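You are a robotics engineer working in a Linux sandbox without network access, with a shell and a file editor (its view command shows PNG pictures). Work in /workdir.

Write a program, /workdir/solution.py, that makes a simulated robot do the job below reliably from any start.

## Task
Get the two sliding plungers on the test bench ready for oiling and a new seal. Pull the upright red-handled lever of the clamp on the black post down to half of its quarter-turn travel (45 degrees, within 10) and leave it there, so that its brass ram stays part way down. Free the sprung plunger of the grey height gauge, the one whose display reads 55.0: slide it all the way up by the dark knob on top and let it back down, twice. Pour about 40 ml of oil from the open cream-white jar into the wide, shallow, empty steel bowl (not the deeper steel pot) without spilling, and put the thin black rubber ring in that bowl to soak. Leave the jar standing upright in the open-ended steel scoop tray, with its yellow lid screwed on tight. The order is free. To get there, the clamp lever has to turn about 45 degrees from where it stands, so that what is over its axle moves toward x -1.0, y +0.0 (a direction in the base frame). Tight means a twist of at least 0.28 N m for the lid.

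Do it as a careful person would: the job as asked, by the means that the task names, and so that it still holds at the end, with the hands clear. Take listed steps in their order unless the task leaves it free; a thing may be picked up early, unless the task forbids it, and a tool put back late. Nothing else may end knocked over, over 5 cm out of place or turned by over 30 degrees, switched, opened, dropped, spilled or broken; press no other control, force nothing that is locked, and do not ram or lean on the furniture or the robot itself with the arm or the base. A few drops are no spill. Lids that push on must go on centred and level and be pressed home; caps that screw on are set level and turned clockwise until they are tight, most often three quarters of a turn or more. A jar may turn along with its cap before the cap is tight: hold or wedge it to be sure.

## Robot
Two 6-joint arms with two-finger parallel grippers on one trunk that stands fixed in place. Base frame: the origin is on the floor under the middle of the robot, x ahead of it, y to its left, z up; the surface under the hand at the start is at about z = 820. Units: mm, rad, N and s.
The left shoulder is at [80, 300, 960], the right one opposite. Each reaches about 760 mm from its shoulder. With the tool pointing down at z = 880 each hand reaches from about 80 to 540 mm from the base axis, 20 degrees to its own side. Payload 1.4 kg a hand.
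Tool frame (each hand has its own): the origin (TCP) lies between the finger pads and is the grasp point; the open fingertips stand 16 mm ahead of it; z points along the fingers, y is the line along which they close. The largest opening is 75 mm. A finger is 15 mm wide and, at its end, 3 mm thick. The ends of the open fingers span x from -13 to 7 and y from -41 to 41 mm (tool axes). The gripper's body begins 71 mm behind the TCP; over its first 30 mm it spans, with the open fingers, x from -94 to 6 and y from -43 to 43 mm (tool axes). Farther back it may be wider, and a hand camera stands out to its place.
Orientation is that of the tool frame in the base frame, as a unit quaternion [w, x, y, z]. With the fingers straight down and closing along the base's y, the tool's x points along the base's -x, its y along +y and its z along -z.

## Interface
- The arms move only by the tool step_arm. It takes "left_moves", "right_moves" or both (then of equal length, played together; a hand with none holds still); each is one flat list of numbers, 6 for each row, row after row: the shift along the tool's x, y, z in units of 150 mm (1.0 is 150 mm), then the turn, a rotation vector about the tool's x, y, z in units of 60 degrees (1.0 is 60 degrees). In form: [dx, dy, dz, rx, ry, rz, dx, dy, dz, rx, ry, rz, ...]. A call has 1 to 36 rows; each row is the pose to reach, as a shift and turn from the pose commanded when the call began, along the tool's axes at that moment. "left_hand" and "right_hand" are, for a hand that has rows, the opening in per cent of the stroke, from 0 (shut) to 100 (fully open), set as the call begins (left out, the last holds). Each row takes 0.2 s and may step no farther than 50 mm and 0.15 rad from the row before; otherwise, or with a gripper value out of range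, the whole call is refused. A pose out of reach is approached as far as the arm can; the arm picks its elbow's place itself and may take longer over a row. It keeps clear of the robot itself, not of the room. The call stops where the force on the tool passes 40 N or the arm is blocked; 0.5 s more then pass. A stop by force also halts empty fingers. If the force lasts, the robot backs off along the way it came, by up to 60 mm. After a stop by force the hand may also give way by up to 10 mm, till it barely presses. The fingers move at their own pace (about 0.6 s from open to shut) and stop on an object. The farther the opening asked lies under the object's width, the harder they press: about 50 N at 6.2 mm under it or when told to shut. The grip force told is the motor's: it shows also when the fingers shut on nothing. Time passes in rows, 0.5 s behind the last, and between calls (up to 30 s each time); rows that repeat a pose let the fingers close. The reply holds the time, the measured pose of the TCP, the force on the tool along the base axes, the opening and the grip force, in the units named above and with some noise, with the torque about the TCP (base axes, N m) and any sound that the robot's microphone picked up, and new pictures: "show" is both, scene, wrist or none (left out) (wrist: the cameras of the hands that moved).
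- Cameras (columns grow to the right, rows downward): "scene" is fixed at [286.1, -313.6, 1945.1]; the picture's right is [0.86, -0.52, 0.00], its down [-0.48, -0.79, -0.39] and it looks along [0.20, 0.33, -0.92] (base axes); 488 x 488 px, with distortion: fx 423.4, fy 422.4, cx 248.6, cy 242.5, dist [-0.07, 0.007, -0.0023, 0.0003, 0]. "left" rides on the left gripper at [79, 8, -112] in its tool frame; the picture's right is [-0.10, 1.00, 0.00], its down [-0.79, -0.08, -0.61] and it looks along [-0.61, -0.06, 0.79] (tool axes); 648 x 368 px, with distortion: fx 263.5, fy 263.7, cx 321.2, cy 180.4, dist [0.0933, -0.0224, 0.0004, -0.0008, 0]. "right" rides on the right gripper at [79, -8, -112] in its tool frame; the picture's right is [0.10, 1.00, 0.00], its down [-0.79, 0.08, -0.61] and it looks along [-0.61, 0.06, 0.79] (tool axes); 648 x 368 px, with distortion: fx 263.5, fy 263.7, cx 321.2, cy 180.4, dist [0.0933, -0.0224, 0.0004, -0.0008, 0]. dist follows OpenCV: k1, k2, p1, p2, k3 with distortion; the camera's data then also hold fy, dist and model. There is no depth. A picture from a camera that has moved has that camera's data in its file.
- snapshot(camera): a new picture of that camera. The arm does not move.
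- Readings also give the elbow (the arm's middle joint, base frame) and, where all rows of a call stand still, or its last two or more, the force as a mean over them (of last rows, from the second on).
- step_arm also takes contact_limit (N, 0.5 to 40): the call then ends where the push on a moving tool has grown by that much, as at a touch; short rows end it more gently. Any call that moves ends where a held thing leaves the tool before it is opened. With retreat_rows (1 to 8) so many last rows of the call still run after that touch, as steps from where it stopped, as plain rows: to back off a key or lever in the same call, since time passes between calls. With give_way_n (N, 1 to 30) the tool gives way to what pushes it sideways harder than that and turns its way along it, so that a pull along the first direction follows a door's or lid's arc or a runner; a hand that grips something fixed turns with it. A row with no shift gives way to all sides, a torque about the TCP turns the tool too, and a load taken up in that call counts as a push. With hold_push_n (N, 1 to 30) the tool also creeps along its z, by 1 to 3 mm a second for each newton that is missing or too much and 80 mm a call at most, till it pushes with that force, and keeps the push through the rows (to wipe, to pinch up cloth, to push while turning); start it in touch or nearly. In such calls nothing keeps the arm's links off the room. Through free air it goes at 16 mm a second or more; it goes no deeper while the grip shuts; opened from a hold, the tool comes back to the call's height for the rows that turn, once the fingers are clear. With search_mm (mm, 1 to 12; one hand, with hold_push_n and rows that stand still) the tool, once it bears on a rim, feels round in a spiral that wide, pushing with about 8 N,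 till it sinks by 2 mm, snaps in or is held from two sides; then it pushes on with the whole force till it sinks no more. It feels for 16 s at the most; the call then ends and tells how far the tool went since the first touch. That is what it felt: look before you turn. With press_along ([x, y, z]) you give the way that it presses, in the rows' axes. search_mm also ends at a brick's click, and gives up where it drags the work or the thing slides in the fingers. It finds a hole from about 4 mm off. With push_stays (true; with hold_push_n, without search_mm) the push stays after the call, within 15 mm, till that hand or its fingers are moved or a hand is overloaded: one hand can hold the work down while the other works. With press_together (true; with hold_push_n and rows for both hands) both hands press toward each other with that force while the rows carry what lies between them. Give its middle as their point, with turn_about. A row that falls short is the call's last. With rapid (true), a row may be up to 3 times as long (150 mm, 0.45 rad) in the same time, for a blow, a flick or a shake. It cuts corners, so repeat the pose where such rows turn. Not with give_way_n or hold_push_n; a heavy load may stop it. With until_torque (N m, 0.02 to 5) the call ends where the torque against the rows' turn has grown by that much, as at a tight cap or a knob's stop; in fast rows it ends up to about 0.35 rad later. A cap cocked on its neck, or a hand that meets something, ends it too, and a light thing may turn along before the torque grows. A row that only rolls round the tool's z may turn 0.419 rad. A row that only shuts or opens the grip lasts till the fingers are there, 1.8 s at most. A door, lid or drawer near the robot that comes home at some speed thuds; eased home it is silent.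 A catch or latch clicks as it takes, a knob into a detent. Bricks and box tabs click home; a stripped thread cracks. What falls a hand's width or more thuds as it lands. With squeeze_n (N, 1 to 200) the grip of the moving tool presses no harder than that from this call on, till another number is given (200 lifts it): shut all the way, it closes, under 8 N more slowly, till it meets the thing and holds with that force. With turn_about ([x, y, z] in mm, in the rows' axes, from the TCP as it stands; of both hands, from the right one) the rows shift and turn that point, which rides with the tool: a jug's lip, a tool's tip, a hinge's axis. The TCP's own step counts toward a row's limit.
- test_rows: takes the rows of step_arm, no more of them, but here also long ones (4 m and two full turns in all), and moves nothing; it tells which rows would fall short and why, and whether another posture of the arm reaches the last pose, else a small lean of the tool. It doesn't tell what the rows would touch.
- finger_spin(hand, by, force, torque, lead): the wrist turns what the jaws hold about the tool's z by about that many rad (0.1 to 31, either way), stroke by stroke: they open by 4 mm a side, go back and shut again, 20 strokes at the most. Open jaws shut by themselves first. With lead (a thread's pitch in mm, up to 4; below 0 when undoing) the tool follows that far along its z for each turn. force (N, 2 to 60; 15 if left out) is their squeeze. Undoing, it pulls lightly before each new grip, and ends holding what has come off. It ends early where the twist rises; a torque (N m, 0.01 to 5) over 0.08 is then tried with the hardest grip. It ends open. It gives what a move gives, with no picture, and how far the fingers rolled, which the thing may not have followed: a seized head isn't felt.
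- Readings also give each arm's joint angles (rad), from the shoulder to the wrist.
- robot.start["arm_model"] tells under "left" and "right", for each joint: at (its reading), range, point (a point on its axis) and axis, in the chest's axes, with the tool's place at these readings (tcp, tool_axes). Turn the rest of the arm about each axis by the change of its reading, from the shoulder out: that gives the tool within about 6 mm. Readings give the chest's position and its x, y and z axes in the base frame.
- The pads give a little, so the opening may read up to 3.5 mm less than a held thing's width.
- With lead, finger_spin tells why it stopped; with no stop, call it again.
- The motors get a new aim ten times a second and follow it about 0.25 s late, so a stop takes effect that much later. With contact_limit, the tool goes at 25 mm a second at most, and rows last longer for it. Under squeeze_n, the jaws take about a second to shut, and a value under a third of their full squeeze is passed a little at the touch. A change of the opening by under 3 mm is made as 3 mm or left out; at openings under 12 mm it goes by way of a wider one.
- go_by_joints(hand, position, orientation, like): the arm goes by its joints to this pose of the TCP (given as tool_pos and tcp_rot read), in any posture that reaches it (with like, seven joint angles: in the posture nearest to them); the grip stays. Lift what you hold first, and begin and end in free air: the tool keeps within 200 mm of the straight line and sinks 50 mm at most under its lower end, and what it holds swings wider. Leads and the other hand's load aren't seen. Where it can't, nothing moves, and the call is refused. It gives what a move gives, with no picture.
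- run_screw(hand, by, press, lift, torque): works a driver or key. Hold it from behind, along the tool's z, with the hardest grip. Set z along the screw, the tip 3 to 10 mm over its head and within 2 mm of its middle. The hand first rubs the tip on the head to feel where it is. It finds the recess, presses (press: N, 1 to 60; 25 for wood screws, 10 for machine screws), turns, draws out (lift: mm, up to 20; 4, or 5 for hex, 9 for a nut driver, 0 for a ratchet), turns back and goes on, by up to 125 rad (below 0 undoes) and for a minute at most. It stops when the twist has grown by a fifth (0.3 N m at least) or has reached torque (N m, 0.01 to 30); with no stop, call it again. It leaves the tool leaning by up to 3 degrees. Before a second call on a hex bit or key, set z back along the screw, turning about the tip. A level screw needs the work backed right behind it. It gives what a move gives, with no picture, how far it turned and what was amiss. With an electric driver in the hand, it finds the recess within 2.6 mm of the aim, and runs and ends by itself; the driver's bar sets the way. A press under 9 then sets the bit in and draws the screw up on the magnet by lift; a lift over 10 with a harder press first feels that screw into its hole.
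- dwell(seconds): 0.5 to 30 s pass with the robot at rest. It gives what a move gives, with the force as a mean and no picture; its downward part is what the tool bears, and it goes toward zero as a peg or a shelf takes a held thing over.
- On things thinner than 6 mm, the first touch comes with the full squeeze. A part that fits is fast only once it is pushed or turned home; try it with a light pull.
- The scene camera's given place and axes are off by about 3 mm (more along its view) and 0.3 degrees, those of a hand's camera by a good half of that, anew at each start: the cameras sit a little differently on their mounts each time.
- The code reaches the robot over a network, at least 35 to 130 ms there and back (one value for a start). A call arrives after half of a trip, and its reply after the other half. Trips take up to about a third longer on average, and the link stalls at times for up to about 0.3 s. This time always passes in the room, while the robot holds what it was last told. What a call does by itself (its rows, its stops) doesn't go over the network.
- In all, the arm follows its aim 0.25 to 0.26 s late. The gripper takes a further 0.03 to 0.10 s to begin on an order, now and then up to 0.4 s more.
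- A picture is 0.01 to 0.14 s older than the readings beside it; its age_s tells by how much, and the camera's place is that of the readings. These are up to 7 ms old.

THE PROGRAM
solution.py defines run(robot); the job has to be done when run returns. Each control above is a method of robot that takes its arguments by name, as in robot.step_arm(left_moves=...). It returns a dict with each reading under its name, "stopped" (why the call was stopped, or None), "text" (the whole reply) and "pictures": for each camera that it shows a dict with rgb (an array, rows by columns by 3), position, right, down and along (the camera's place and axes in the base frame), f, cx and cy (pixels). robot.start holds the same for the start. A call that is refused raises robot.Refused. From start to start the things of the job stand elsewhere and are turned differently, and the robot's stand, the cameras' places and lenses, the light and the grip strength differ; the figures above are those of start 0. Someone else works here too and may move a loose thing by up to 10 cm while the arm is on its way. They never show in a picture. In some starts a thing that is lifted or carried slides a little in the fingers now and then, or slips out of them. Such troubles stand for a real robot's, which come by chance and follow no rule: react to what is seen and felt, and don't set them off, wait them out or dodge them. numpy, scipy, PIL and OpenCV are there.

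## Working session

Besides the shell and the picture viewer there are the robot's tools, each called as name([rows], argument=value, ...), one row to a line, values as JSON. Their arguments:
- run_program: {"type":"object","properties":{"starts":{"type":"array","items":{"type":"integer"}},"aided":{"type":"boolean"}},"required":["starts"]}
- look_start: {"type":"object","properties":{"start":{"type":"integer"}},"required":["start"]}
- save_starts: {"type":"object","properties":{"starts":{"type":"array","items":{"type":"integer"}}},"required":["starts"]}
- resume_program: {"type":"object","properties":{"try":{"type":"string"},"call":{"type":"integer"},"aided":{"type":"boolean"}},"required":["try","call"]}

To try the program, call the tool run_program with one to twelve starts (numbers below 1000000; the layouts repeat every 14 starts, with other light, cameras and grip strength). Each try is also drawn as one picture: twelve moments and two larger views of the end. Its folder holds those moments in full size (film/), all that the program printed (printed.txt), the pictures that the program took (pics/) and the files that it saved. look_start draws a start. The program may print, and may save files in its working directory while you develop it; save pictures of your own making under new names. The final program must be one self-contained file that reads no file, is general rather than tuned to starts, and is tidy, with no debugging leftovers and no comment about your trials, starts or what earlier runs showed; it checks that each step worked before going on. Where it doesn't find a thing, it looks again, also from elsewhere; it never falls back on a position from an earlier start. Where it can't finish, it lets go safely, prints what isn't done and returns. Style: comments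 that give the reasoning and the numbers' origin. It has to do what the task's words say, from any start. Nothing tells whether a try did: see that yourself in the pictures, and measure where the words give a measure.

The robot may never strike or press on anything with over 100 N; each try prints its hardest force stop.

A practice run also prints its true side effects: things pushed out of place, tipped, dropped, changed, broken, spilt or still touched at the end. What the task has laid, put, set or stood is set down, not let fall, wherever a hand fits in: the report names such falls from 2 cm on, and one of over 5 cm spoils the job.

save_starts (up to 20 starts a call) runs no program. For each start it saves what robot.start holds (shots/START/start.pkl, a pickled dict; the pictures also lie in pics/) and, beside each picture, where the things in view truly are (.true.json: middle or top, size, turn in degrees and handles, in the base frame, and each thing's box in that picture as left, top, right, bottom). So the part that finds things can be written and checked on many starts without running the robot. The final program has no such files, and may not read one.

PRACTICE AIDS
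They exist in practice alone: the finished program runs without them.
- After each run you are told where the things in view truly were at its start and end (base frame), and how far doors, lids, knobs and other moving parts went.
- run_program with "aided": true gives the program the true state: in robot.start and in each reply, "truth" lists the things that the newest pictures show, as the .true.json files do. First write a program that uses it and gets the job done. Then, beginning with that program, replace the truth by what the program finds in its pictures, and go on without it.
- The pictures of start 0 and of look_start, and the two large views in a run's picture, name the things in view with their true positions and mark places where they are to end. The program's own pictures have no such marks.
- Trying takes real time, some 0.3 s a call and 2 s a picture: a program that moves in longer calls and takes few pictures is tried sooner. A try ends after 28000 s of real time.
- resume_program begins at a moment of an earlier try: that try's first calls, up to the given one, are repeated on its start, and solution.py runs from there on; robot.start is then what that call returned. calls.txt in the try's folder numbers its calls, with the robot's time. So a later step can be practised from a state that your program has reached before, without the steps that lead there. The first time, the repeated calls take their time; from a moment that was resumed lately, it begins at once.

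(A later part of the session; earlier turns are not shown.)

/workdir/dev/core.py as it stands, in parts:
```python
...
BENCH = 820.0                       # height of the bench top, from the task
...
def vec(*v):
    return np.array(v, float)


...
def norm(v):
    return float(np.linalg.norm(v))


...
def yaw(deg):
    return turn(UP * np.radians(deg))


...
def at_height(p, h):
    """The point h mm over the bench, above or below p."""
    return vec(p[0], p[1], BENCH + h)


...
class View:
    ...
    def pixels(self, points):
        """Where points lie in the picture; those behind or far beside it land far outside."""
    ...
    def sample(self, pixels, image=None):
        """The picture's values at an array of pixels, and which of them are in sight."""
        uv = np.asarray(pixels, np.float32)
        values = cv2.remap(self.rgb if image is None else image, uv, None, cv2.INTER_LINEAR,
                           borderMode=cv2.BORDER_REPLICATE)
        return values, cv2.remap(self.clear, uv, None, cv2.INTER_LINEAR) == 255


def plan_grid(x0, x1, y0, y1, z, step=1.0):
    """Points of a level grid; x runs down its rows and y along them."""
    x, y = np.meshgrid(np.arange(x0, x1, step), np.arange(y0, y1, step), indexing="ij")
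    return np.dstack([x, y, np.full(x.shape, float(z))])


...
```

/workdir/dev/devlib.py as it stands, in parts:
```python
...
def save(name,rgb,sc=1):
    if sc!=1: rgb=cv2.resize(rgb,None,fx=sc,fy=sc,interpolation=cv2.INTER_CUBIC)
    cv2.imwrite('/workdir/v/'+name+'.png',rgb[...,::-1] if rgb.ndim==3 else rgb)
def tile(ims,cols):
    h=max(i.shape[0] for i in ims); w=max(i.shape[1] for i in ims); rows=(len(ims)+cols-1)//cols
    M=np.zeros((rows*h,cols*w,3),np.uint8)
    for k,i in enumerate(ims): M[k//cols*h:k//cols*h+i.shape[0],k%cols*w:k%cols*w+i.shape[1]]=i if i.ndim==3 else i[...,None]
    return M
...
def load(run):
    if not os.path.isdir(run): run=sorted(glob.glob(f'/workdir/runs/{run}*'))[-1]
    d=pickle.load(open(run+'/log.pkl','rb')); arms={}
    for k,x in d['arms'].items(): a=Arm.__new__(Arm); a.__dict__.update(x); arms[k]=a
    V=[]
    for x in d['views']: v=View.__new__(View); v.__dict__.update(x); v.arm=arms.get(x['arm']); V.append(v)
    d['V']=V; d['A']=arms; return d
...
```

run_program(starts=[28,29,30,31,32,33,34,36,37,38,40,41], aided=true)

```text
start 28: the program ran to its end; ended at 80 s after 47 calls; force stops 0; side effects: none; picture: runs/022_start28/film.png
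truly, at the start (base frame, mm): clamp lever middle [638.0, -258.0, 1068.0], turned to 0.0 degrees (shut 0.0, open 90.0); gauge lifting knob middle [620.0, 60.0, 1030.0], slid to -0.0 (shut 0.0, open 40.0); rubber o-ring middle [303.0, -173.0, 822.0], turned -88.0 degrees; weigh bowl top [396.0, -167.0, 824.0], turned -7.0 degrees; assembly oil jar middle [459.0, 8.0, 864.0], turned -26.0 degrees; weighing bowl middle [396.0, -167.0, 848.0], turned -7.0 degrees; steel scoop tray top [399.0, 233.0, 822.0], turned 70.0 degrees; steel scoop tray middle [386.0, 212.0, 855.0], turned 70.0 degrees; dust cap middle [578.0, 384.0, 889.0], turned -180.0 degrees; water pot middle [600.0, -380.0, 865.0], turned 180.0 degrees; dust cap middle [578.0, 432.0, 889.0], turned -180.0 degrees; capped sample valve middle [578.0, 432.0, 862.0], turned -180.0 degrees; sample valve middle [622.0, 288.0, 862.0], turned -180.0 degrees; tally button middle [600.0, 192.0, 880.0], slid to -0.0 (shut 0.0, open 4.0); sample valve middle [622.0, 336.0, 862.0], turned -180.0 degrees; sample valve middle [622.0, 384.0, 862.0], turned -180.0 degrees
truly, at the end (base frame, mm): clamp lever middle [638.0, -258.0, 1068.0], turned to 0.0 degrees (shut 0.0, open 90.0); gauge lifting knob middle [620.0, 60.0, 1030.0], slid to -0.0 (shut 0.0, open 40.0); rubber o-ring middle [303.0, -173.0, 822.0], turned -88.0 degrees; weigh bowl top [396.0, -167.0, 824.0], turned -7.0 degrees; assembly oil jar middle [459.0, 8.0, 864.0], turned -26.0 degrees; weighing bowl middle [396.0, -167.0, 848.0], turned -7.0 degrees; steel scoop tray top [399.0, 233.0, 822.0], turned 70.0 degrees; steel scoop tray middle [386.0, 212.0, 855.0], turned 70.0 degrees; dust cap middle [578.0, 384.0, 889.0], turned -180.0 degrees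; capped sample valve middle [578.0, 432.0, 862.0], turned -180.0 degrees; capped sample valve middle [578.0, 384.0, 862.0], turned -180.0 degrees; capped sample valve middle [578.0, 336.0, 862.0], turned -180.0 degrees; sponge middle [580.0, -495.0, 836.0]; water pot middle [600.0, -380.0, 865.0], turned 180.0 degrees; pass tray middle [575.0, 550.0, 840.0], turned -180.0 degrees; passed valve middle [582.0, 529.0, 831.0], turned -91.0 degrees
truly, parts that move: clamp lever turns from 0 (shut) to 90 (open) degrees: 0 at the start, 0 to 0 on the way, 0 at the end; gauge lifting knob slides from 0 (shut) to 40 (open) mm: -0 at the start, -0 to -0 on the way, -0 at the end; tally button slides from 0 (shut) to 4 (open) mm: -0 at the start, -0 to -0 on the way, -0 at the end; clamp ram slides from 0 (shut) to 33 (open) mm: 0 at the start, 0 to 0 on the way, 0 at the end; tally zero button slides from 0 (shut) to 4 (open) mm: -0 at the start, -0 to -0 on the way, -0 at the end; sprung seal head slides from 0 (shut) to 5 (open) mm: -0 at the start, -0 to -0 on the way, -0 at the end

start 29: the program ran to its end; ended at 83 s after 47 calls; force stops 0; side effects: none; picture: runs/022_start29/film.png
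truly, at the start (base frame, mm): clamp lever middle [688.0, -208.0, 1068.0], turned to 0.0 degrees (shut 0.0, open 90.0); gauge lifting knob middle [670.0, 110.0, 1030.0], slid to -0.0 (shut 0.0, open 40.0); rubber o-ring middle [321.0, -14.0, 822.0], turned -121.0 degrees; weigh bowl top [421.0, -158.0, 824.0], turned -96.0 degrees; assembly oil jar middle [431.0, -16.0, 864.0], turned -23.0 degrees; weighing bowl middle [421.0, -158.0, 848.0], turned -96.0 degrees; steel scoop tray top [431.0, 359.0, 822.0], turned 106.0 degrees; steel scoop tray middle [433.0, 334.0, 855.0], turned 106.0 degrees; lid middle [390.0, 80.0, 827.0], turned -180.0 degrees; dust cap middle [628.0, 386.0, 889.0], turned -180.0 degrees; capped sample valve middle [628.0, 386.0, 862.0], turned -180.0 degrees; water pot middle [650.0, -330.0, 865.0], turned 180.0 degrees; tally button middle [650.0, 242.0, 880.0], slid to -0.0 (shut 0.0, open 4.0); tally zero button middle [650.0, 215.0, 880.0], slid to -0.0 (shut 0.0, open 4.0); dust cap middle [628.0, 434.0, 889.0], turned -180.0 degrees; capped sample valve middle [628.0, 434.0, 862.0], turned -180.0 degrees
truly, at the end (base frame, mm): clamp lever middle [688.0, -208.0, 1068.0], turned to 0.0 degrees (shut 0.0, open 90.0); gauge lifting knob middle [670.0, 110.0, 1030.0], slid to -0.0 (shut 0.0, open 40.0); rubber o-ring middle [321.0, -14.0, 822.0], turned -121.0 degrees; weigh bowl top [421.0, -158.0, 824.0], turned -96.0 degrees; assembly oil jar middle [431.0, -16.0, 864.0], turned -23.0 degrees; weighing bowl middle [421.0, -158.0, 848.0], turned -96.0 degrees; steel scoop tray top [431.0, 359.0, 822.0], turned 106.0 degrees; steel scoop tray middle [433.0, 334.0, 855.0], turned 106.0 degrees; dust cap middle [628.0, 434.0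, 889.0], turned -180.0 degrees; dust cap middle [628.0, 386.0, 889.0], turned -180.0 degrees; dust cap middle [628.0, 482.0, 889.0], turned -180.0 degrees; capped sample valve middle [628.0, 434.0, 862.0], turned -180.0 degrees; capped sample valve middle [628.0, 386.0, 862.0], turned -180.0 degrees; sponge middle [630.0, -445.0, 836.0]; capped sample valve middle [628.0, 482.0, 862.0], turned -180.0 degrees; lid middle [390.0, 80.0, 827.0], turned -180.0 degrees
truly, parts that move: clamp lever turns from 0 (shut) to 90 (open) degrees: 0 at the start, 0 to 0 on the way, 0 at the end; gauge lifting knob slides from 0 (shut) to 40 (open) mm: -0 at the start, -0 to -0 on the way, -0 at the end; tally button slides from 0 (shut) to 4 (open) mm: -0 at the start, -0 to -0 on the way, -0 at the end; tally zero button slides from 0 (shut) to 4 (open) mm: -0 at the start, -0 to -0 on the way, -0 at the end; clamp ram slides from 0 (shut) to 33 (open) mm: 0 at the start, 0 to 0 on the way, 0 at the end; sprung seal head slides from 0 (shut) to 5 (open) mm: -0 at the start, -0 to -0 on the way, -0 at the end

start 30: the program ran to its end; ended at 79 s after 47 calls; force stops 0; side effects: none; picture: runs/022_start30/film.png
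truly, at the start (base frame, mm): clamp lever middle [688.0, -258.0, 1068.0], turned to 0.0 degrees (shut 0.0, open 90.0); gauge lifting knob middle [670.0, 60.0, 1030.0], slid to -0.0 (shut 0.0, open 40.0); rubber o-ring middle [288.0, -158.0, 822.0], turned 100.0 degrees; weigh bowl top [425.0, -175.0, 824.0], turned 166.0 degrees; assembly oil jar middle [503.0, -40.0, 864.0], turned 101.0 degrees; weighing bowl middle [425.0, -175.0, 848.0], turned 166.0 degrees; steel scoop tray top [454.0, 217.0, 822.0], turned 73.0 degrees; steel scoop tray middle [442.0, 195.0, 855.0], turned 73.0 degrees; water pot middle [650.0, -380.0, 865.0], turned 180.0 degrees; lid middle [390.0, 30.0, 827.0], turned -180.0 degrees; clamp ram middle [660.0, -230.0, 982.0], slid to 0.0 (shut 0.0, open 33.0); marker cap middle [623.0, -110.0, 830.0], turned -10.0 degrees; sponge middle [630.0, -495.0, 836.0]; dust cap middle [628.0, 336.0, 889.0], turned -180.0 degrees; capped sample valve middle [628.0, 336.0, 862.0], turned -180.0 degrees; dust cap middle [628.0, 384.0, 889.0], turned -180.0 degrees
truly, at the end (base frame, mm): clamp lever middle [688.0, -258.0, 1068.0], turned to 0.0 degrees (shut 0.0, open 90.0); gauge lifting knob middle [670.0, 60.0, 1030.0], slid to -0.0 (shut 0.0, open 40.0); rubber o-ring middle [288.0, -158.0, 822.0], turned 100.0 degrees; weigh bowl top [425.0, -175.0, 824.0], turned 166.0 degrees; assembly oil jar middle [503.0, -40.0, 864.0], turned 101.0 degrees; weighing bowl middle [425.0, -175.0, 848.0], turned 166.0 degrees; steel scoop tray top [454.0, 217.0, 822.0], turned 73.0 degrees; steel scoop tray middle [442.0, 195.0, 855.0], turned 73.0 degrees; dust cap middle [628.0, 432.0, 889.0], turned -180.0 degrees; dust cap middle [628.0, 384.0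, 889.0], turned -180.0 degrees; dust cap middle [628.0, 336.0, 889.0], turned -180.0 degrees; capped sample valve middle [628.0, 432.0, 862.0], turned -180.0 degrees; capped sample valve middle [628.0, 384.0, 862.0], turned -180.0 degrees; capped sample valve middle [628.0, 336.0, 862.0], turned -180.0 degrees; sponge middle [630.0, -495.0, 836.0]; water pot middle [650.0, -380.0, 865.0], turned 180.0 degrees
truly, parts that move: clamp lever turns from 0 (shut) to 90 (open) degrees: 0 at the start, 0 to 0 on the way, 0 at the end; gauge lifting knob slides from 0 (shut) to 40 (open) mm: -0 at the start, -0 to -0 on the way, -0 at the end; clamp ram slides from 0 (shut) to 33 (open) mm: 0 at the start, 0 to 0 on the way, 0 at the end; tally button slides from 0 (shut) to 4 (open) mm: -0 at the start, -0 to -0 on the way, -0 at the end; tally zero button slides from 0 (shut) to 4 (open) mm: -0 at the start, -0 to -0 on the way, -0 at the end; sprung seal head slides from 0 (shut) to 5 (open) mm: -0 at the start, -0 to -0 on the way, -0 at the end

start 31: the program ran to its end; ended at 81 s after 47 calls; force stops 0; side effects: none; picture: runs/022_start31/film.png
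truly, at the start (base frame, mm): clamp lever middle [688.0, -208.0, 1068.0], turned to 0.0 degrees (shut 0.0, open 90.0); gauge lifting knob middle [670.0, 110.0, 1030.0], slid to -0.0 (shut 0.0, open 40.0); rubber o-ring middle [436.0, -69.0, 822.0], turned -89.0 degrees; weigh bowl top [493.0, -239.0, 824.0], turned -8.0 degrees; assembly oil jar middle [513.0, 56.0, 864.0], turned 69.0 degrees; weighing bowl middle [493.0, -239.0, 848.0], turned -8.0 degrees; steel scoop tray top [438.0, 261.0, 822.0], turned 26.0 degrees; steel scoop tray middle [414.0, 255.0, 855.0], turned 26.0 degrees; lid middle [390.0, 80.0, 827.0], turned -180.0 degrees; dust cap middle [628.0, 386.0, 889.0], turned -180.0 degrees; capped sample valve middle [628.0, 386.0, 862.0], turned -180.0 degrees; water pot middle [650.0, -330.0, 865.0], turned 180.0 degrees; tally button middle [650.0, 242.0, 880.0], slid to -0.0 (shut 0.0, open 4.0); tally zero button middle [650.0, 215.0, 880.0], slid to -0.0 (shut 0.0, open 4.0); dust cap middle [628.0, 434.0, 889.0], turned -180.0 degrees; capped sample valve middle [628.0, 434.0, 862.0], turned -180.0 degrees
truly, at the end (base frame, mm): clamp lever middle [688.0, -208.0, 1068.0], turned to 0.0 degrees (shut 0.0, open 90.0); gauge lifting knob middle [670.0, 110.0, 1030.0], slid to -0.0 (shut 0.0, open 40.0); rubber o-ring middle [436.0, -69.0, 822.0], turned -89.0 degrees; weigh bowl top [493.0, -239.0, 824.0], turned -8.0 degrees; assembly oil jar middle [513.0, 56.0, 864.0], turned 69.0 degrees; weighing bowl middle [493.0, -239.0, 848.0], turned -8.0 degrees; steel scoop tray top [438.0, 261.0, 822.0], turned 26.0 degrees; steel scoop tray middle [414.0, 255.0, 855.0], turned 26.0 degrees; dust cap middle [628.0, 434.0, 889.0], turned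 -180.0 degrees; dust cap middle [628.0, 386.0, 889.0], turned -180.0 degrees; dust cap middle [628.0, 482.0, 889.0], turned -180.0 degrees; capped sample valve middle [628.0, 434.0, 862.0], turned -180.0 degrees; lid middle [390.0, 80.0, 827.0], turned -180.0 degrees; capped sample valve middle [628.0, 386.0, 862.0], turned -180.0 degrees; capped sample valve middle [628.0, 482.0, 862.0], turned -180.0 degrees; sponge middle [630.0, -445.0, 836.0]
truly, parts that move: clamp lever turns from 0 (shut) to 90 (open) degrees: 0 at the start, 0 to 0 on the way, 0 at the end; gauge lifting knob slides from 0 (shut) to 40 (open) mm: -0 at the start, -0 to -0 on the way, -0 at the end; tally button slides from 0 (shut) to 4 (open) mm: -0 at the start, -0 to -0 on the way, -0 at the end; tally zero button slides from 0 (shut) to 4 (open) mm: -0 at the start, -0 to -0 on the way, -0 at the end; clamp ram slides from 0 (shut) to 33 (open) mm: 0 at the start, 0 to 0 on the way, 0 at the end; sprung seal head slides from 0 (shut) to 5 (open) mm: -0 at the start, -0 to -0 on the way, -0 at the end

start 32: the program ran to its end; ended at 80 s after 47 calls; force stops 0; side effects: none; picture: runs/022_start32/film.png
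truly, at the start (base frame, mm): clamp lever middle [688.0, -208.0, 1068.0], turned to 0.0 degrees (shut 0.0, open 90.0); gauge lifting knob middle [670.0, 110.0, 1030.0], slid to -0.0 (shut 0.0, open 40.0); rubber o-ring middle [381.0, -86.0, 822.0], turned -162.0 degrees; weigh bowl top [502.0, -93.0, 824.0], turned 143.0 degrees; assembly oil jar middle [502.0, 113.0, 864.0], turned 91.0 degrees; weighing bowl middle [502.0, -93.0, 848.0], turned 143.0 degrees; steel scoop tray top [381.0, 271.0, 822.0], turned -90.0 degrees; steel scoop tray middle [386.0, 295.0, 855.0], turned -90.0 degrees; lid middle [390.0, 80.0, 827.0], turned -180.0 degrees; dust cap middle [628.0, 386.0, 889.0], turned -180.0 degrees; capped sample valve middle [628.0, 386.0, 862.0], turned -180.0 degrees; water pot middle [650.0, -330.0, 865.0], turned 180.0 degrees; tally button middle [650.0, 242.0, 880.0], slid to -0.0 (shut 0.0, open 4.0); dust cap middle [628.0, 434.0, 889.0], turned -180.0 degrees; tally zero button middle [650.0, 215.0, 880.0], slid to -0.0 (shut 0.0, open 4.0); capped sample valve middle [628.0, 434.0, 862.0], turned -180.0 degrees
truly, at the end (base frame, mm): clamp lever middle [688.0, -208.0, 1068.0], turned to 0.0 degrees (shut 0.0, open 90.0); gauge lifting knob middle [670.0, 110.0, 1030.0], slid to -0.0 (shut 0.0, open 40.0); rubber o-ring middle [381.0, -86.0, 822.0], turned -162.0 degrees; weigh bowl top [502.0, -93.0, 824.0], turned 143.0 degrees; assembly oil jar middle [502.0, 113.0, 864.0], turned 91.0 degrees; weighing bowl middle [502.0, -93.0, 848.0], turned 143.0 degrees; steel scoop tray top [381.0, 271.0, 822.0], turned -90.0 degrees; steel scoop tray middle [386.0, 295.0, 855.0], turned -90.0 degrees; dust cap middle [628.0, 434.0, 889.0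], turned -180.0 degrees; dust cap middle [628.0, 386.0, 889.0], turned -180.0 degrees; dust cap middle [628.0, 482.0, 889.0], turned -180.0 degrees; lid middle [390.0, 80.0, 827.0], turned -180.0 degrees; capped sample valve middle [628.0, 434.0, 862.0], turned -180.0 degrees; capped sample valve middle [628.0, 386.0, 862.0], turned -180.0 degrees; capped sample valve middle [628.0, 482.0, 862.0], turned -180.0 degrees; sponge middle [630.0, -445.0, 836.0]
truly, parts that move: clamp lever turns from 0 (shut) to 90 (open) degrees: 0 at the start, 0 to 0 on the way, 0 at the end; gauge lifting knob slides from 0 (shut) to 40 (open) mm: -0 at the start, -0 to -0 on the way, -0 at the end; tally button slides from 0 (shut) to 4 (open) mm: -0 at the start, -0 to -0 on the way, -0 at the end; tally zero button slides from 0 (shut) to 4 (open) mm: -0 at the start, -0 to -0 on the way, -0 at the end; clamp ram slides from 0 (shut) to 33 (open) mm: 0 at the start, 0 to 0 on the way, 0 at the end; sprung seal head slides from 0 (shut) to 5 (open) mm: -0 at the start, -0 to -0 on the way, -0 at the end

start 33: the program ran to its end; ended at 84 s after 47 calls; force stops 0; side effects: none; picture: runs/022_start33/film.png
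truly, at the start (base frame, mm): clamp lever middle [688.0, -258.0, 1068.0], turned to 0.0 degrees (shut 0.0, open 90.0); gauge lifting knob middle [670.0, 60.0, 1030.0], slid to -0.0 (shut 0.0, open 40.0); rubber o-ring middle [331.0, -148.0, 822.0], turned -34.0 degrees; weigh bowl top [512.0, -209.0, 824.0], turned 14.0 degrees; assembly oil jar middle [485.0, -18.0, 864.0], turned -29.0 degrees; weighing bowl middle [512.0, -209.0, 848.0], turned 14.0 degrees; steel scoop tray top [389.0, 240.0, 822.0], turned -64.0 degrees; steel scoop tray middle [383.0, 264.0, 855.0], turned -64.0 degrees; capped sample valve middle [628.0, 336.0, 862.0], turned -180.0 degrees; capped sample valve middle [628.0, 384.0, 862.0], turned -180.0 degrees; dust cap middle [628.0, 432.0, 889.0], turned -180.0 degrees; water pot middle [650.0, -380.0, 865.0], turned 180.0 degrees; capped sample valve middle [628.0, 432.0, 862.0], turned -180.0 degrees; tally button middle [650.0, 192.0, 880.0], slid to -0.0 (shut 0.0, open 4.0); lid middle [390.0, 30.0, 827.0], turned -180.0 degrees; sample valve middle [672.0, 288.0, 862.0], turned -180.0 degrees
truly, at the end (base frame, mm): clamp lever middle [688.0, -258.0, 1068.0], turned to 0.0 degrees (shut 0.0, open 90.0); gauge lifting knob middle [670.0, 60.0, 1030.0], slid to -0.0 (shut 0.0, open 40.0); rubber o-ring middle [331.0, -148.0, 822.0], turned -34.0 degrees; weigh bowl top [512.0, -209.0, 824.0], turned 14.0 degrees; assembly oil jar middle [485.0, -18.0, 864.0], turned -29.0 degrees; weighing bowl middle [512.0, -209.0, 848.0], turned 14.0 degrees; steel scoop tray top [389.0, 240.0, 822.0], turned -64.0 degrees; steel scoop tray middle [383.0, 264.0, 855.0], turned -64.0 degrees; capped sample valve middle [628.0, 432.0,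 862.0], turned -180.0 degrees; capped sample valve middle [628.0, 384.0, 862.0], turned -180.0 degrees; capped sample valve middle [628.0, 336.0, 862.0], turned -180.0 degrees; sponge middle [630.0, -495.0, 836.0]; water pot middle [650.0, -380.0, 865.0], turned 180.0 degrees; pass tray middle [625.0, 550.0, 840.0], turned -180.0 degrees; passed valve middle [632.0, 529.0, 831.0], turned -91.0 degrees; passed valve middle [627.0, 556.0, 831.0], turned -92.0 degrees
truly, parts that move: clamp lever turns from 0 (shut) to 90 (open) degrees: 0 at the start, 0 to 0 on the way, 0 at the end; gauge lifting knob slides from 0 (shut) to 40 (open) mm: -0 at the start, -0 to -0 on the way, -0 at the end; tally button slides from 0 (shut) to 4 (open) mm: -0 at the start, -0 to -0 on the way, -0 at the end; clamp ram slides from 0 (shut) to 33 (open) mm: 0 at the start, 0 to 0 on the way, 0 at the end; tally zero button slides from 0 (shut) to 4 (open) mm: -0 at the start, -0 to -0 on the way, -0 at the end; sprung seal head slides from 0 (shut) to 5 (open) mm: -0 at the start, -0 to -0 on the way, -0 at the end

start 34: the program ran to its end; ended at 79 s after 47 calls; force stops 0; side effects: none; picture: runs/022_start34/film.png
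truly, at the start (base frame, mm): clamp lever middle [688.0, -258.0, 1068.0], turned to 0.0 degrees (shut 0.0, open 90.0); gauge lifting knob middle [670.0, 60.0, 1030.0], slid to -0.0 (shut 0.0, open 40.0); rubber o-ring middle [380.0, -113.0, 822.0], turned -170.0 degrees; weigh bowl top [397.0, -246.0, 824.0], turned -153.0 degrees; assembly oil jar middle [463.0, -60.0, 864.0], turned 4.0 degrees; weighing bowl middle [397.0, -246.0, 848.0], turned -153.0 degrees; steel scoop tray top [436.0, 248.0, 822.0], turned 53.0 degrees; steel scoop tray middle [417.0, 232.0, 855.0], turned 53.0 degrees; dust cap middle [628.0, 432.0, 889.0], turned -180.0 degrees; water pot middle [650.0, -380.0, 865.0], turned 180.0 degrees; capped sample valve middle [628.0, 432.0, 862.0], turned -180.0 degrees; tally button middle [650.0, 192.0, 880.0], slid to -0.0 (shut 0.0, open 4.0); lid middle [390.0, 30.0, 827.0], turned -180.0 degrees; sample valve middle [672.0, 288.0, 862.0], turned -180.0 degrees; sample valve middle [672.0, 336.0, 862.0], turned -180.0 degrees; tally zero button middle [650.0, 165.0, 880.0], slid to -0.0 (shut 0.0, open 4.0)
truly, at the end (base frame, mm): clamp lever middle [688.0, -258.0, 1068.0], turned to 0.0 degrees (shut 0.0, open 90.0); gauge lifting knob middle [670.0, 60.0, 1030.0], slid to -0.0 (shut 0.0, open 40.0); rubber o-ring middle [380.0, -113.0, 822.0], turned -170.0 degrees; weigh bowl top [397.0, -246.0, 824.0], turned -153.0 degrees; assembly oil jar middle [463.0, -60.0, 864.0], turned 4.0 degrees; weighing bowl middle [397.0, -246.0, 848.0], turned -153.0 degrees; steel scoop tray top [436.0, 248.0, 822.0], turned 53.0 degrees; steel scoop tray middle [417.0, 232.0, 855.0], turned 53.0 degrees; dust cap middle [628.0, 432.0, 889.0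], turned -180.0 degrees; dust cap middle [628.0, 384.0, 889.0], turned -180.0 degrees; dust cap middle [628.0, 336.0, 889.0], turned -180.0 degrees; capped sample valve middle [628.0, 432.0, 862.0], turned -180.0 degrees; capped sample valve middle [628.0, 384.0, 862.0], turned -180.0 degrees; capped sample valve middle [628.0, 336.0, 862.0], turned -180.0 degrees; sponge middle [630.0, -495.0, 836.0]; water pot middle [650.0, -380.0, 865.0], turned 180.0 degrees
truly, parts that move: clamp lever turns from 0 (shut) to 90 (open) degrees: 0 at the start, 0 to 0 on the way, 0 at the end; gauge lifting knob slides from 0 (shut) to 40 (open) mm: -0 at the start, -0 to -0 on the way, -0 at the end; tally button slides from 0 (shut) to 4 (open) mm: -0 at the start, -0 to -0 on the way, -0 at the end; tally zero button slides from 0 (shut) to 4 (open) mm: -0 at the start, -0 to -0 on the way, -0 at the end; clamp ram slides from 0 (shut) to 33 (open) mm: 0 at the start, 0 to 0 on the way, 0 at the end; sprung seal head slides from 0 (shut) to 5 (open) mm: -0 at the start, -0 to -0 on the way, -0 at the end

start 36: the program ran to its end; ended at 81 s after 47 calls; force stops 0; side effects: none; picture: runs/022_start36/film.png
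truly, at the start (base frame, mm): clamp lever middle [688.0, -258.0, 1068.0], turned to 0.0 degrees (shut 0.0, open 90.0); gauge lifting knob middle [670.0, 60.0, 1030.0], slid to -0.0 (shut 0.0, open 40.0); rubber o-ring middle [399.0, -202.0, 822.0], turned -176.0 degrees; weigh bowl top [511.0, -170.0, 824.0], turned -107.0 degrees; assembly oil jar middle [482.0, -13.0, 864.0], turned 71.0 degrees; weighing bowl middle [511.0, -170.0, 848.0], turned -107.0 degrees; steel scoop tray top [495.0, 309.0, 822.0], turned 15.0 degrees; steel scoop tray middle [471.0, 308.0, 855.0], turned 15.0 degrees; dust cap middle [628.0, 336.0, 889.0], turned -180.0 degrees; capped sample valve middle [628.0, 336.0, 862.0], turned -180.0 degrees; dust cap middle [628.0, 384.0, 889.0], turned -180.0 degrees; capped sample valve middle [628.0, 384.0, 862.0], turned -180.0 degrees; dust cap middle [628.0, 432.0, 889.0], turned -180.0 degrees; capped sample valve middle [628.0, 432.0, 862.0], turned -180.0 degrees; water pot middle [650.0, -380.0, 865.0], turned 180.0 degrees; tally button middle [650.0, 192.0, 880.0], slid to -0.0 (shut 0.0, open 4.0)
truly, at the end (base frame, mm): clamp lever middle [688.0, -258.0, 1068.0], turned to 0.0 degrees (shut 0.0, open 90.0); gauge lifting knob middle [670.0, 60.0, 1030.0], slid to -0.0 (shut 0.0, open 40.0); rubber o-ring middle [399.0, -202.0, 822.0], turned -176.0 degrees; weigh bowl top [511.0, -170.0, 824.0], turned -107.0 degrees; assembly oil jar middle [482.0, -13.0, 864.0], turned 71.0 degrees; weighing bowl middle [511.0, -170.0, 848.0], turned -107.0 degrees; steel scoop tray top [495.0, 309.0, 822.0], turned 15.0 degrees; steel scoop tray middle [471.0, 308.0, 855.0], turned 15.0 degrees; dust cap middle [628.0, 432.0, 889.0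], turned -180.0 degrees; dust cap middle [628.0, 384.0, 889.0], turned -180.0 degrees; dust cap middle [628.0, 336.0, 889.0], turned -180.0 degrees; capped sample valve middle [628.0, 432.0, 862.0], turned -180.0 degrees; capped sample valve middle [628.0, 384.0, 862.0], turned -180.0 degrees; capped sample valve middle [628.0, 336.0, 862.0], turned -180.0 degrees; sponge middle [630.0, -495.0, 836.0]; water pot middle [650.0, -380.0, 865.0], turned 180.0 degrees
truly, parts that move: clamp lever turns from 0 (shut) to 90 (open) degrees: 0 at the start, 0 to 0 on the way, 0 at the end; gauge lifting knob slides from 0 (shut) to 40 (open) mm: -0 at the start, -0 to -0 on the way, -0 at the end; tally button slides from 0 (shut) to 4 (open) mm: -0 at the start, -0 to -0 on the way, -0 at the end; clamp ram slides from 0 (shut) to 33 (open) mm: 0 at the start, 0 to 0 on the way, 0 at the end; tally zero button slides from 0 (shut) to 4 (open) mm: -0 at the start, -0 to -0 on the way, -0 at the end; sprung seal head slides from 0 (shut) to 5 (open) mm: -0 at the start, -0 to -0 on the way, -0 at the end

start 37: the program ran to its end; ended at 79 s after 47 calls; force stops 0; side effects: none; picture: runs/022_start37/film.png
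truly, at the start (base frame, mm): clamp lever middle [688.0, -258.0, 1068.0], turned to 0.0 degrees (shut 0.0, open 90.0); gauge lifting knob middle [670.0, 60.0, 1030.0], slid to -0.0 (shut 0.0, open 40.0); rubber o-ring middle [300.0, -41.0, 822.0], turned -124.0 degrees; weigh bowl top [419.0, -183.0, 824.0], turned 42.0 degrees; assembly oil jar middle [495.0, 9.0, 864.0], turned 90.0 degrees; weighing bowl middle [419.0, -183.0, 848.0], turned 42.0 degrees; steel scoop tray top [426.0, 193.0, 822.0], turned 95.0 degrees; steel scoop tray middle [423.0, 168.0, 855.0], turned 95.0 degrees; dust cap middle [628.0, 336.0, 889.0], turned -180.0 degrees; capped sample valve middle [628.0, 336.0, 862.0], turned -180.0 degrees; dust cap middle [628.0, 384.0, 889.0], turned -180.0 degrees; capped sample valve middle [628.0, 384.0, 862.0], turned -180.0 degrees; dust cap middle [628.0, 432.0, 889.0], turned -180.0 degrees; capped sample valve middle [628.0, 432.0, 862.0], turned -180.0 degrees; water pot middle [650.0, -380.0, 865.0], turned 180.0 degrees; tally button middle [650.0, 192.0, 880.0], slid to -0.0 (shut 0.0, open 4.0)
truly, at the end (base frame, mm): clamp lever middle [688.0, -258.0, 1068.0], turned to 0.0 degrees (shut 0.0, open 90.0); gauge lifting knob middle [670.0, 60.0, 1030.0], slid to -0.0 (shut 0.0, open 40.0); rubber o-ring middle [300.0, -41.0, 822.0], turned -124.0 degrees; weigh bowl top [419.0, -183.0, 824.0], turned 42.0 degrees; assembly oil jar middle [495.0, 9.0, 864.0], turned 90.0 degrees; weighing bowl middle [419.0, -183.0, 848.0], turned 42.0 degrees; steel scoop tray top [426.0, 193.0, 822.0], turned 95.0 degrees; steel scoop tray middle [423.0, 168.0, 855.0], turned 95.0 degrees; dust cap middle [628.0, 432.0, 889.0], turned -180.0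 degrees; dust cap middle [628.0, 384.0, 889.0], turned -180.0 degrees; dust cap middle [628.0, 336.0, 889.0], turned -180.0 degrees; capped sample valve middle [628.0, 432.0, 862.0], turned -180.0 degrees; capped sample valve middle [628.0, 384.0, 862.0], turned -180.0 degrees; capped sample valve middle [628.0, 336.0, 862.0], turned -180.0 degrees; sponge middle [630.0, -495.0, 836.0]; water pot middle [650.0, -380.0, 865.0], turned 180.0 degrees
truly, parts that move: clamp lever turns from 0 (shut) to 90 (open) degrees: 0 at the start, 0 to 0 on the way, 0 at the end; gauge lifting knob slides from 0 (shut) to 40 (open) mm: -0 at the start, -0 to -0 on the way, -0 at the end; tally button slides from 0 (shut) to 4 (open) mm: -0 at the start, -0 to -0 on the way, -0 at the end; clamp ram slides from 0 (shut) to 33 (open) mm: 0 at the start, 0 to 0 on the way, 0 at the end; tally zero button slides from 0 (shut) to 4 (open) mm: -0 at the start, -0 to -0 on the way, -0 at the end; sprung seal head slides from 0 (shut) to 5 (open) mm: -0 at the start, -0 to -0 on the way, -0 at the end

start 38: the program ran to its end; ended at 82 s after 47 calls; force stops 0; side effects: none; picture: runs/022_start38/film.png
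truly, at the start (base frame, mm): clamp lever middle [638.0, -258.0, 1068.0], turned to 0.0 degrees (shut 0.0, open 90.0); gauge lifting knob middle [620.0, 60.0, 1030.0], slid to -0.0 (shut 0.0, open 40.0); rubber o-ring middle [350.0, -151.0, 822.0], turned 2.0 degrees; weigh bowl top [453.0, -181.0, 824.0], turned 95.0 degrees; assembly oil jar middle [448.0, 10.0, 864.0], turned 35.0 degrees; weighing bowl middle [453.0, -181.0, 848.0], turned 95.0 degrees; steel scoop tray top [416.0, 228.0, 822.0], turned -144.0 degrees; steel scoop tray middle [438.0, 238.0, 855.0], turned -144.0 degrees; capped sample valve middle [578.0, 336.0, 862.0], turned -180.0 degrees; water pot middle [600.0, -380.0, 865.0], turned 180.0 degrees; dust cap middle [578.0, 432.0, 889.0], turned -180.0 degrees; sample valve middle [622.0, 288.0, 862.0], turned -180.0 degrees; tally button middle [600.0, 192.0, 880.0], slid to -0.0 (shut 0.0, open 4.0); sample valve middle [622.0, 336.0, 862.0], turned -180.0 degrees; tally zero button middle [600.0, 165.0, 880.0], slid to -0.0 (shut 0.0, open 4.0); clamp ram middle [610.0, -230.0, 982.0], slid to 0.0 (shut 0.0, open 33.0)
truly, at the end (base frame, mm): clamp lever middle [638.0, -258.0, 1068.0], turned to 0.0 degrees (shut 0.0, open 90.0); gauge lifting knob middle [620.0, 60.0, 1030.0], slid to -0.0 (shut 0.0, open 40.0); rubber o-ring middle [350.0, -151.0, 822.0], turned 2.0 degrees; weigh bowl top [453.0, -181.0, 824.0], turned 95.0 degrees; assembly oil jar middle [448.0, 10.0, 864.0], turned 35.0 degrees; weighing bowl middle [453.0, -181.0, 848.0], turned 95.0 degrees; steel scoop tray top [416.0, 228.0, 822.0], turned -144.0 degrees; steel scoop tray middle [438.0, 238.0, 855.0], turned -144.0 degrees; dust cap middle [578.0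, 384.0, 889.0], turned -180.0 degrees; dust cap middle [578.0, 336.0, 889.0], turned -180.0 degrees; capped sample valve middle [578.0, 432.0, 862.0], turned -180.0 degrees; capped sample valve middle [578.0, 384.0, 862.0], turned -180.0 degrees; capped sample valve middle [578.0, 336.0, 862.0], turned -180.0 degrees; sponge middle [580.0, -495.0, 836.0]; water pot middle [600.0, -380.0, 865.0], turned 180.0 degrees; pass tray middle [575.0, 550.0, 840.0], turned -180.0 degrees
truly, parts that move: clamp lever turns from 0 (shut) to 90 (open) degrees: 0 at the start, 0 to 0 on the way, 0 at the end; gauge lifting knob slides from 0 (shut) to 40 (open) mm: -0 at the start, -0 to -0 on the way, -0 at the end; tally button slides from 0 (shut) to 4 (open) mm: -0 at the start, -0 to -0 on the way, -0 at the end; tally zero button slides from 0 (shut) to 4 (open) mm: -0 at the start, -0 to -0 on the way, -0 at the end; clamp ram slides from 0 (shut) to 33 (open) mm: 0 at the start, 0 to 0 on the way, 0 at the end; sprung seal head slides from 0 (shut) to 5 (open) mm: -0 at the start, -0 to -0 on the way, -0 at the end

start 40: the program ran to its end; ended at 81 s after 47 calls; force stops 0; side effects: none; picture: runs/022_start40/film.png
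truly, at the start (base frame, mm): clamp lever middle [688.0, -258.0, 1068.0], turned to 0.0 degrees (shut 0.0, open 90.0); gauge lifting knob middle [670.0, 60.0, 1030.0], slid to -0.0 (shut 0.0, open 40.0); rubber o-ring middle [385.0, -212.0, 822.0], turned -37.0 degrees; weigh bowl top [503.0, -203.0, 824.0], turned 20.0 degrees; assembly oil jar middle [453.0, -46.0, 864.0], turned 92.0 degrees; weighing bowl middle [503.0, -203.0, 848.0], turned 20.0 degrees; steel scoop tray top [353.0, 206.0, 822.0], turned 151.0 degrees; steel scoop tray middle [372.0, 190.0, 855.0], turned 151.0 degrees; capped sample valve middle [628.0, 384.0, 862.0], turned -180.0 degrees; water pot middle [650.0, -380.0, 865.0], turned 180.0 degrees; dust cap middle [628.0, 432.0, 889.0], turned -180.0 degrees; capped sample valve middle [628.0, 432.0, 862.0], turned -180.0 degrees; lid middle [390.0, 30.0, 827.0], turned -180.0 degrees; tally button middle [650.0, 192.0, 880.0], slid to -0.0 (shut 0.0, open 4.0); sample valve middle [672.0, 288.0, 862.0], turned -180.0 degrees; sample valve middle [672.0, 336.0, 862.0], turned -180.0 degrees
truly, at the end (base frame, mm): clamp lever middle [688.0, -258.0, 1068.0], turned to 0.0 degrees (shut 0.0, open 90.0); gauge lifting knob middle [670.0, 60.0, 1030.0], slid to -0.0 (shut 0.0, open 40.0); rubber o-ring middle [385.0, -212.0, 822.0], turned -37.0 degrees; weigh bowl top [503.0, -203.0, 824.0], turned 20.0 degrees; assembly oil jar middle [453.0, -46.0, 864.0], turned 92.0 degrees; weighing bowl middle [503.0, -203.0, 848.0], turned 20.0 degrees; steel scoop tray top [353.0, 206.0, 822.0], turned 151.0 degrees; steel scoop tray middle [372.0, 190.0, 855.0], turned 151.0 degrees; dust cap middle [628.0, 432.0, 889.0], turned -180.0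 degrees; capped sample valve middle [628.0, 432.0, 862.0], turned -180.0 degrees; capped sample valve middle [628.0, 384.0, 862.0], turned -180.0 degrees; capped sample valve middle [628.0, 336.0, 862.0], turned -180.0 degrees; sponge middle [630.0, -495.0, 836.0]; water pot middle [650.0, -380.0, 865.0], turned 180.0 degrees; pass tray middle [625.0, 550.0, 840.0], turned -180.0 degrees
truly, parts that move: clamp lever turns from 0 (shut) to 90 (open) degrees: 0 at the start, 0 to 0 on the way, 0 at the end; gauge lifting knob slides from 0 (shut) to 40 (open) mm: -0 at the start, -0 to -0 on the way, -0 at the end; tally button slides from 0 (shut) to 4 (open) mm: -0 at the start, -0 to -0 on the way, -0 at the end; clamp ram slides from 0 (shut) to 33 (open) mm: 0 at the start, 0 to 0 on the way, 0 at the end; tally zero button slides from 0 (shut) to 4 (open) mm: -0 at the start, -0 to -0 on the way, -0 at the end; sprung seal head slides from 0 (shut) to 5 (open) mm: -0 at the start, -0 to -0 on the way, -0 at the end

start 41: the program ran to its end; ended at 79 s after 47 calls; force stops 0; side effects: none; picture: runs/022_start41/film.png
truly, at the start (base frame, mm): clamp lever middle [688.0, -258.0, 1068.0], turned to 0.0 degrees (shut 0.0, open 90.0); gauge lifting knob middle [670.0, 60.0, 1030.0], slid to -0.0 (shut 0.0, open 40.0); rubber o-ring middle [487.0, -155.0, 822.0], turned -163.0 degrees; weigh bowl top [365.0, -199.0, 824.0], turned 49.0 degrees; assembly oil jar middle [503.0, -18.0, 864.0], turned 69.0 degrees; weighing bowl middle [365.0, -199.0, 848.0], turned 49.0 degrees; steel scoop tray top [484.0, 190.0, 822.0], turned 12.0 degrees; steel scoop tray middle [459.0, 190.0, 855.0], turned 12.0 degrees; dust cap middle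 [628.0, 336.0, 889.0], turned -180.0 degrees; capped sample valve middle [628.0, 336.0, 862.0], turned -180.0 degrees; water pot middle [650.0, -380.0, 865.0], turned 180.0 degrees; dust cap middle [628.0, 432.0, 889.0], turned -180.0 degrees; tally button middle [650.0, 192.0, 880.0], slid to -0.0 (shut 0.0, open 4.0); lid middle [390.0, 30.0, 827.0], turned -180.0 degrees; sample valve middle [672.0, 288.0, 862.0], turned -180.0 degrees; sample valve middle [672.0, 336.0, 862.0], turned -180.0 degrees
truly, at the end (base frame, mm): clamp lever middle [688.0, -258.0, 1068.0], turned to 0.0 degrees (shut 0.0, open 90.0); gauge lifting knob middle [670.0, 60.0, 1030.0], slid to -0.0 (shut 0.0, open 40.0); rubber o-ring middle [487.0, -155.0, 822.0], turned -163.0 degrees; weigh bowl top [365.0, -199.0, 824.0], turned 49.0 degrees; assembly oil jar middle [503.0, -18.0, 864.0], turned 69.0 degrees; weighing bowl middle [365.0, -199.0, 848.0], turned 49.0 degrees; steel scoop tray top [484.0, 190.0, 822.0], turned 12.0 degrees; steel scoop tray middle [459.0, 190.0, 855.0], turned 12.0 degrees; dust cap middle [628.0, 432.0, 889.0], turned -180.0 degrees; dust cap middle [628.0, 384.0, 889.0], turned -180.0 degrees; dust cap middle [628.0, 336.0, 889.0], turned -180.0 degrees; capped sample valve middle [628.0, 432.0, 862.0], turned -180.0 degrees; capped sample valve middle [628.0, 384.0, 862.0], turned -180.0 degrees; capped sample valve middle [628.0, 336.0, 862.0], turned -180.0 degrees; sponge middle [630.0, -495.0, 836.0]; water pot middle [650.0, -380.0, 865.0], turned 180.0 degrees
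truly, parts that move: clamp lever turns from 0 (shut) to 90 (open) degrees: 0 at the start, 0 to 0 on the way, 0 at the end; gauge lifting knob slides from 0 (shut) to 40 (open) mm: -0 at the start, -0 to -0 on the way, -0 at the end; tally button slides from 0 (shut) to 4 (open) mm: -0 at the start, -0 to -0 on the way, -0 at the end; clamp ram slides from 0 (shut) to 33 (open) mm: 0 at the start, 0 to 0 on the way, 0 at the end; tally zero button slides from 0 (shut) to 4 (open) mm: -0 at the start, -0 to -0 on the way, -0 at the end; sprung seal head slides from 0 (shut) to 5 (open) mm: -0 at the start, -0 to -0 on the way, -0 at the end
```

```bash
cd /workdir/dev
for s in 28 29 30 31 32 33 34 36 37 38 40 41; do cat ../runs/022_start$s/out.txt; done
cat >> devlib.py <<'EOF'
SURV=[f'022_start{s}' for s in (28,29,30,31,32,33,34,36,37,38,40,41)]+['006']
def survey(run):
    d=load(run); T={}
    for v in [None]+d['V']:
        for t in (d['truth0'] if v is None else v.truth or []):
            T.setdefault(t['name']+('' if 'centre' in t else ' goal'),t)
    return d,T
EOF
python3 - <<'EOF'
from devlib import *
ims=[]
for run in SURV[:12]:
    d,T=survey(run); V=d['V'][:16]
    G=plan_grid(180,660,-420,480,BENCH,1.8); S=[]
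    for v in V:
        rgb,seen=v.sample(v.pixels(G)); seen&=np.linalg.norm(G-v.o,axis=2)<480
        S.append(np.where(seen[...,None],rgb,np.nan))
    import warnings; warnings.simplefilter('ignore')
    m=np.nan_to_num(np.nanmedian(S,0)).astype(np.uint8)[::-1,::-1].copy(); cv2.putText(m,run,(3,14),0,.5,(0,255,0)); ims.append(m)
save('a',tile(ims,4))
EOF
```

```text
(array([-0.67, -0.4 , -0.09,  0.  , -0.  ,  0.  ]), [np.int64(8), np.int64(8)])
(array([-0.87,  0.53, -2.12, -0.  ,  0.  , -0.  ]), [np.int64(8), np.int64(8)])
(array([-0.13, -0.9 , -1.24,  0.  ,  0.  ,  0.  ]), [np.int64(8), np.int64(8)])
(array([-1.17, -0.1 ,  3.27,  0.  , -0.  ,  0.  ]), [np.int64(8), np.int64(8)])
(array([ 0.05,  0.06,  1.81, -0.  , -0.  , -0.  ]), [np.int64(8), np.int64(8)])
(array([-0.96, -0.07, -1.8 ,  0.  ,  0.  , -0.  ]), [np.int64(8), np.int64(8)])
(array([ 0.26, -0.76, -1.99,  0.  , -0.  ,  0.  ]), [np.int64(8), np.int64(8)])
(array([ 0.53,  0.36, -1.42, -0.  ,  0.  , -0.  ]), [np.int64(8), np.int64(8)])
(array([ 0.74, -0.58, -2.26,  0.01,  0.  ,  0.  ]), [np.int64(8), np.int64(8)])
(array([-0.97, -0.13,  0.8 ,  0.  , -0.  ,  0.  ]), [np.int64(8), np.int64(8)])
(array([ 0.84, -0.52,  0.35,  0.  , -0.  ,  0.  ]), [np.int64(8), np.int64(8)])
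(array([-0.17, -0.3 ,  1.55,  0.  ,  0.  ,  0.  ]), [np.int64(8), np.int64(8)])
```

View /workdir/v/a.png

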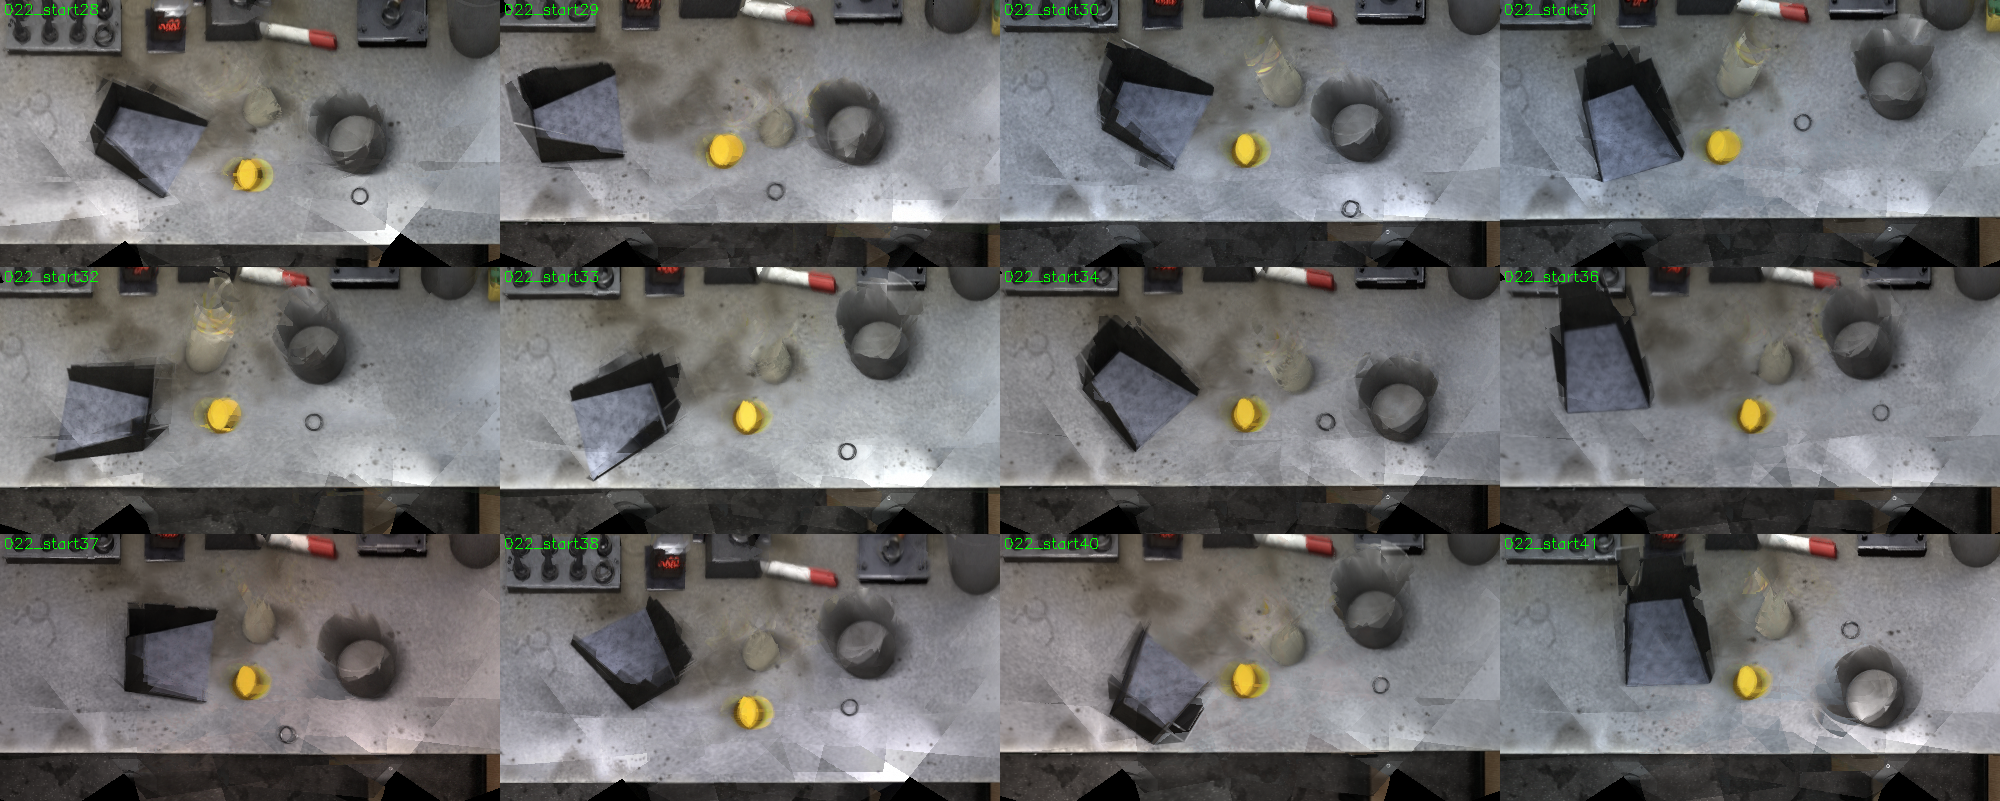

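```bash
cd /workdir/dev; cat > t21.py <<'EOF'
from devlib import *
import warnings; warnings.simplefilter('ignore')
out=[]
S={h:[] for h in (2,20,45,68)}
for run in SURV[:12]:
    d,T=survey(run); g=vec(*T['steel scoop tray goal']['top']); c=vec(*T['steel scoop tray']['centre']); y=T['steel scoop tray']['yaw']
    off=at_height(T['lid']['centre'],0)
    A=yaw(y-12.5)
    for h in S:
        G=(plan_grid(-130,80,-100,100,0,.5)@A.T)+at_height(g,h); I=[]
        for v in d['V'][:17]:
            rgb,seen=v.sample(v.pixels(G)); 
            if v.arm: seen&=np.linalg.norm(G-v.o,axis=2)<480
            I.append(np.where(seen[...,None],rgb,np.nan))
        S[h].append(np.nanmedian(I,0) if h==2 else np.nanpercentile(np.array(I)[...,1],80,axis=0)[...,None].repeat(3,2) if 0 else np.nanmean(I,0))
for h in S:
    m=np.nan_to_num(np.nanmean(S[h],0)); m=(255*(m/255)**.7).astype(np.uint8).copy()
    m[::40,::4]=(0,255,0); m[::4,::40]=(0,255,0); m[260,::2]=(255,0,0); m[::2,200]=(255,0,0); out.append(m)
save('a',tile(out,4))
EOF
python3 t21.py
```

```text
(no output)
```

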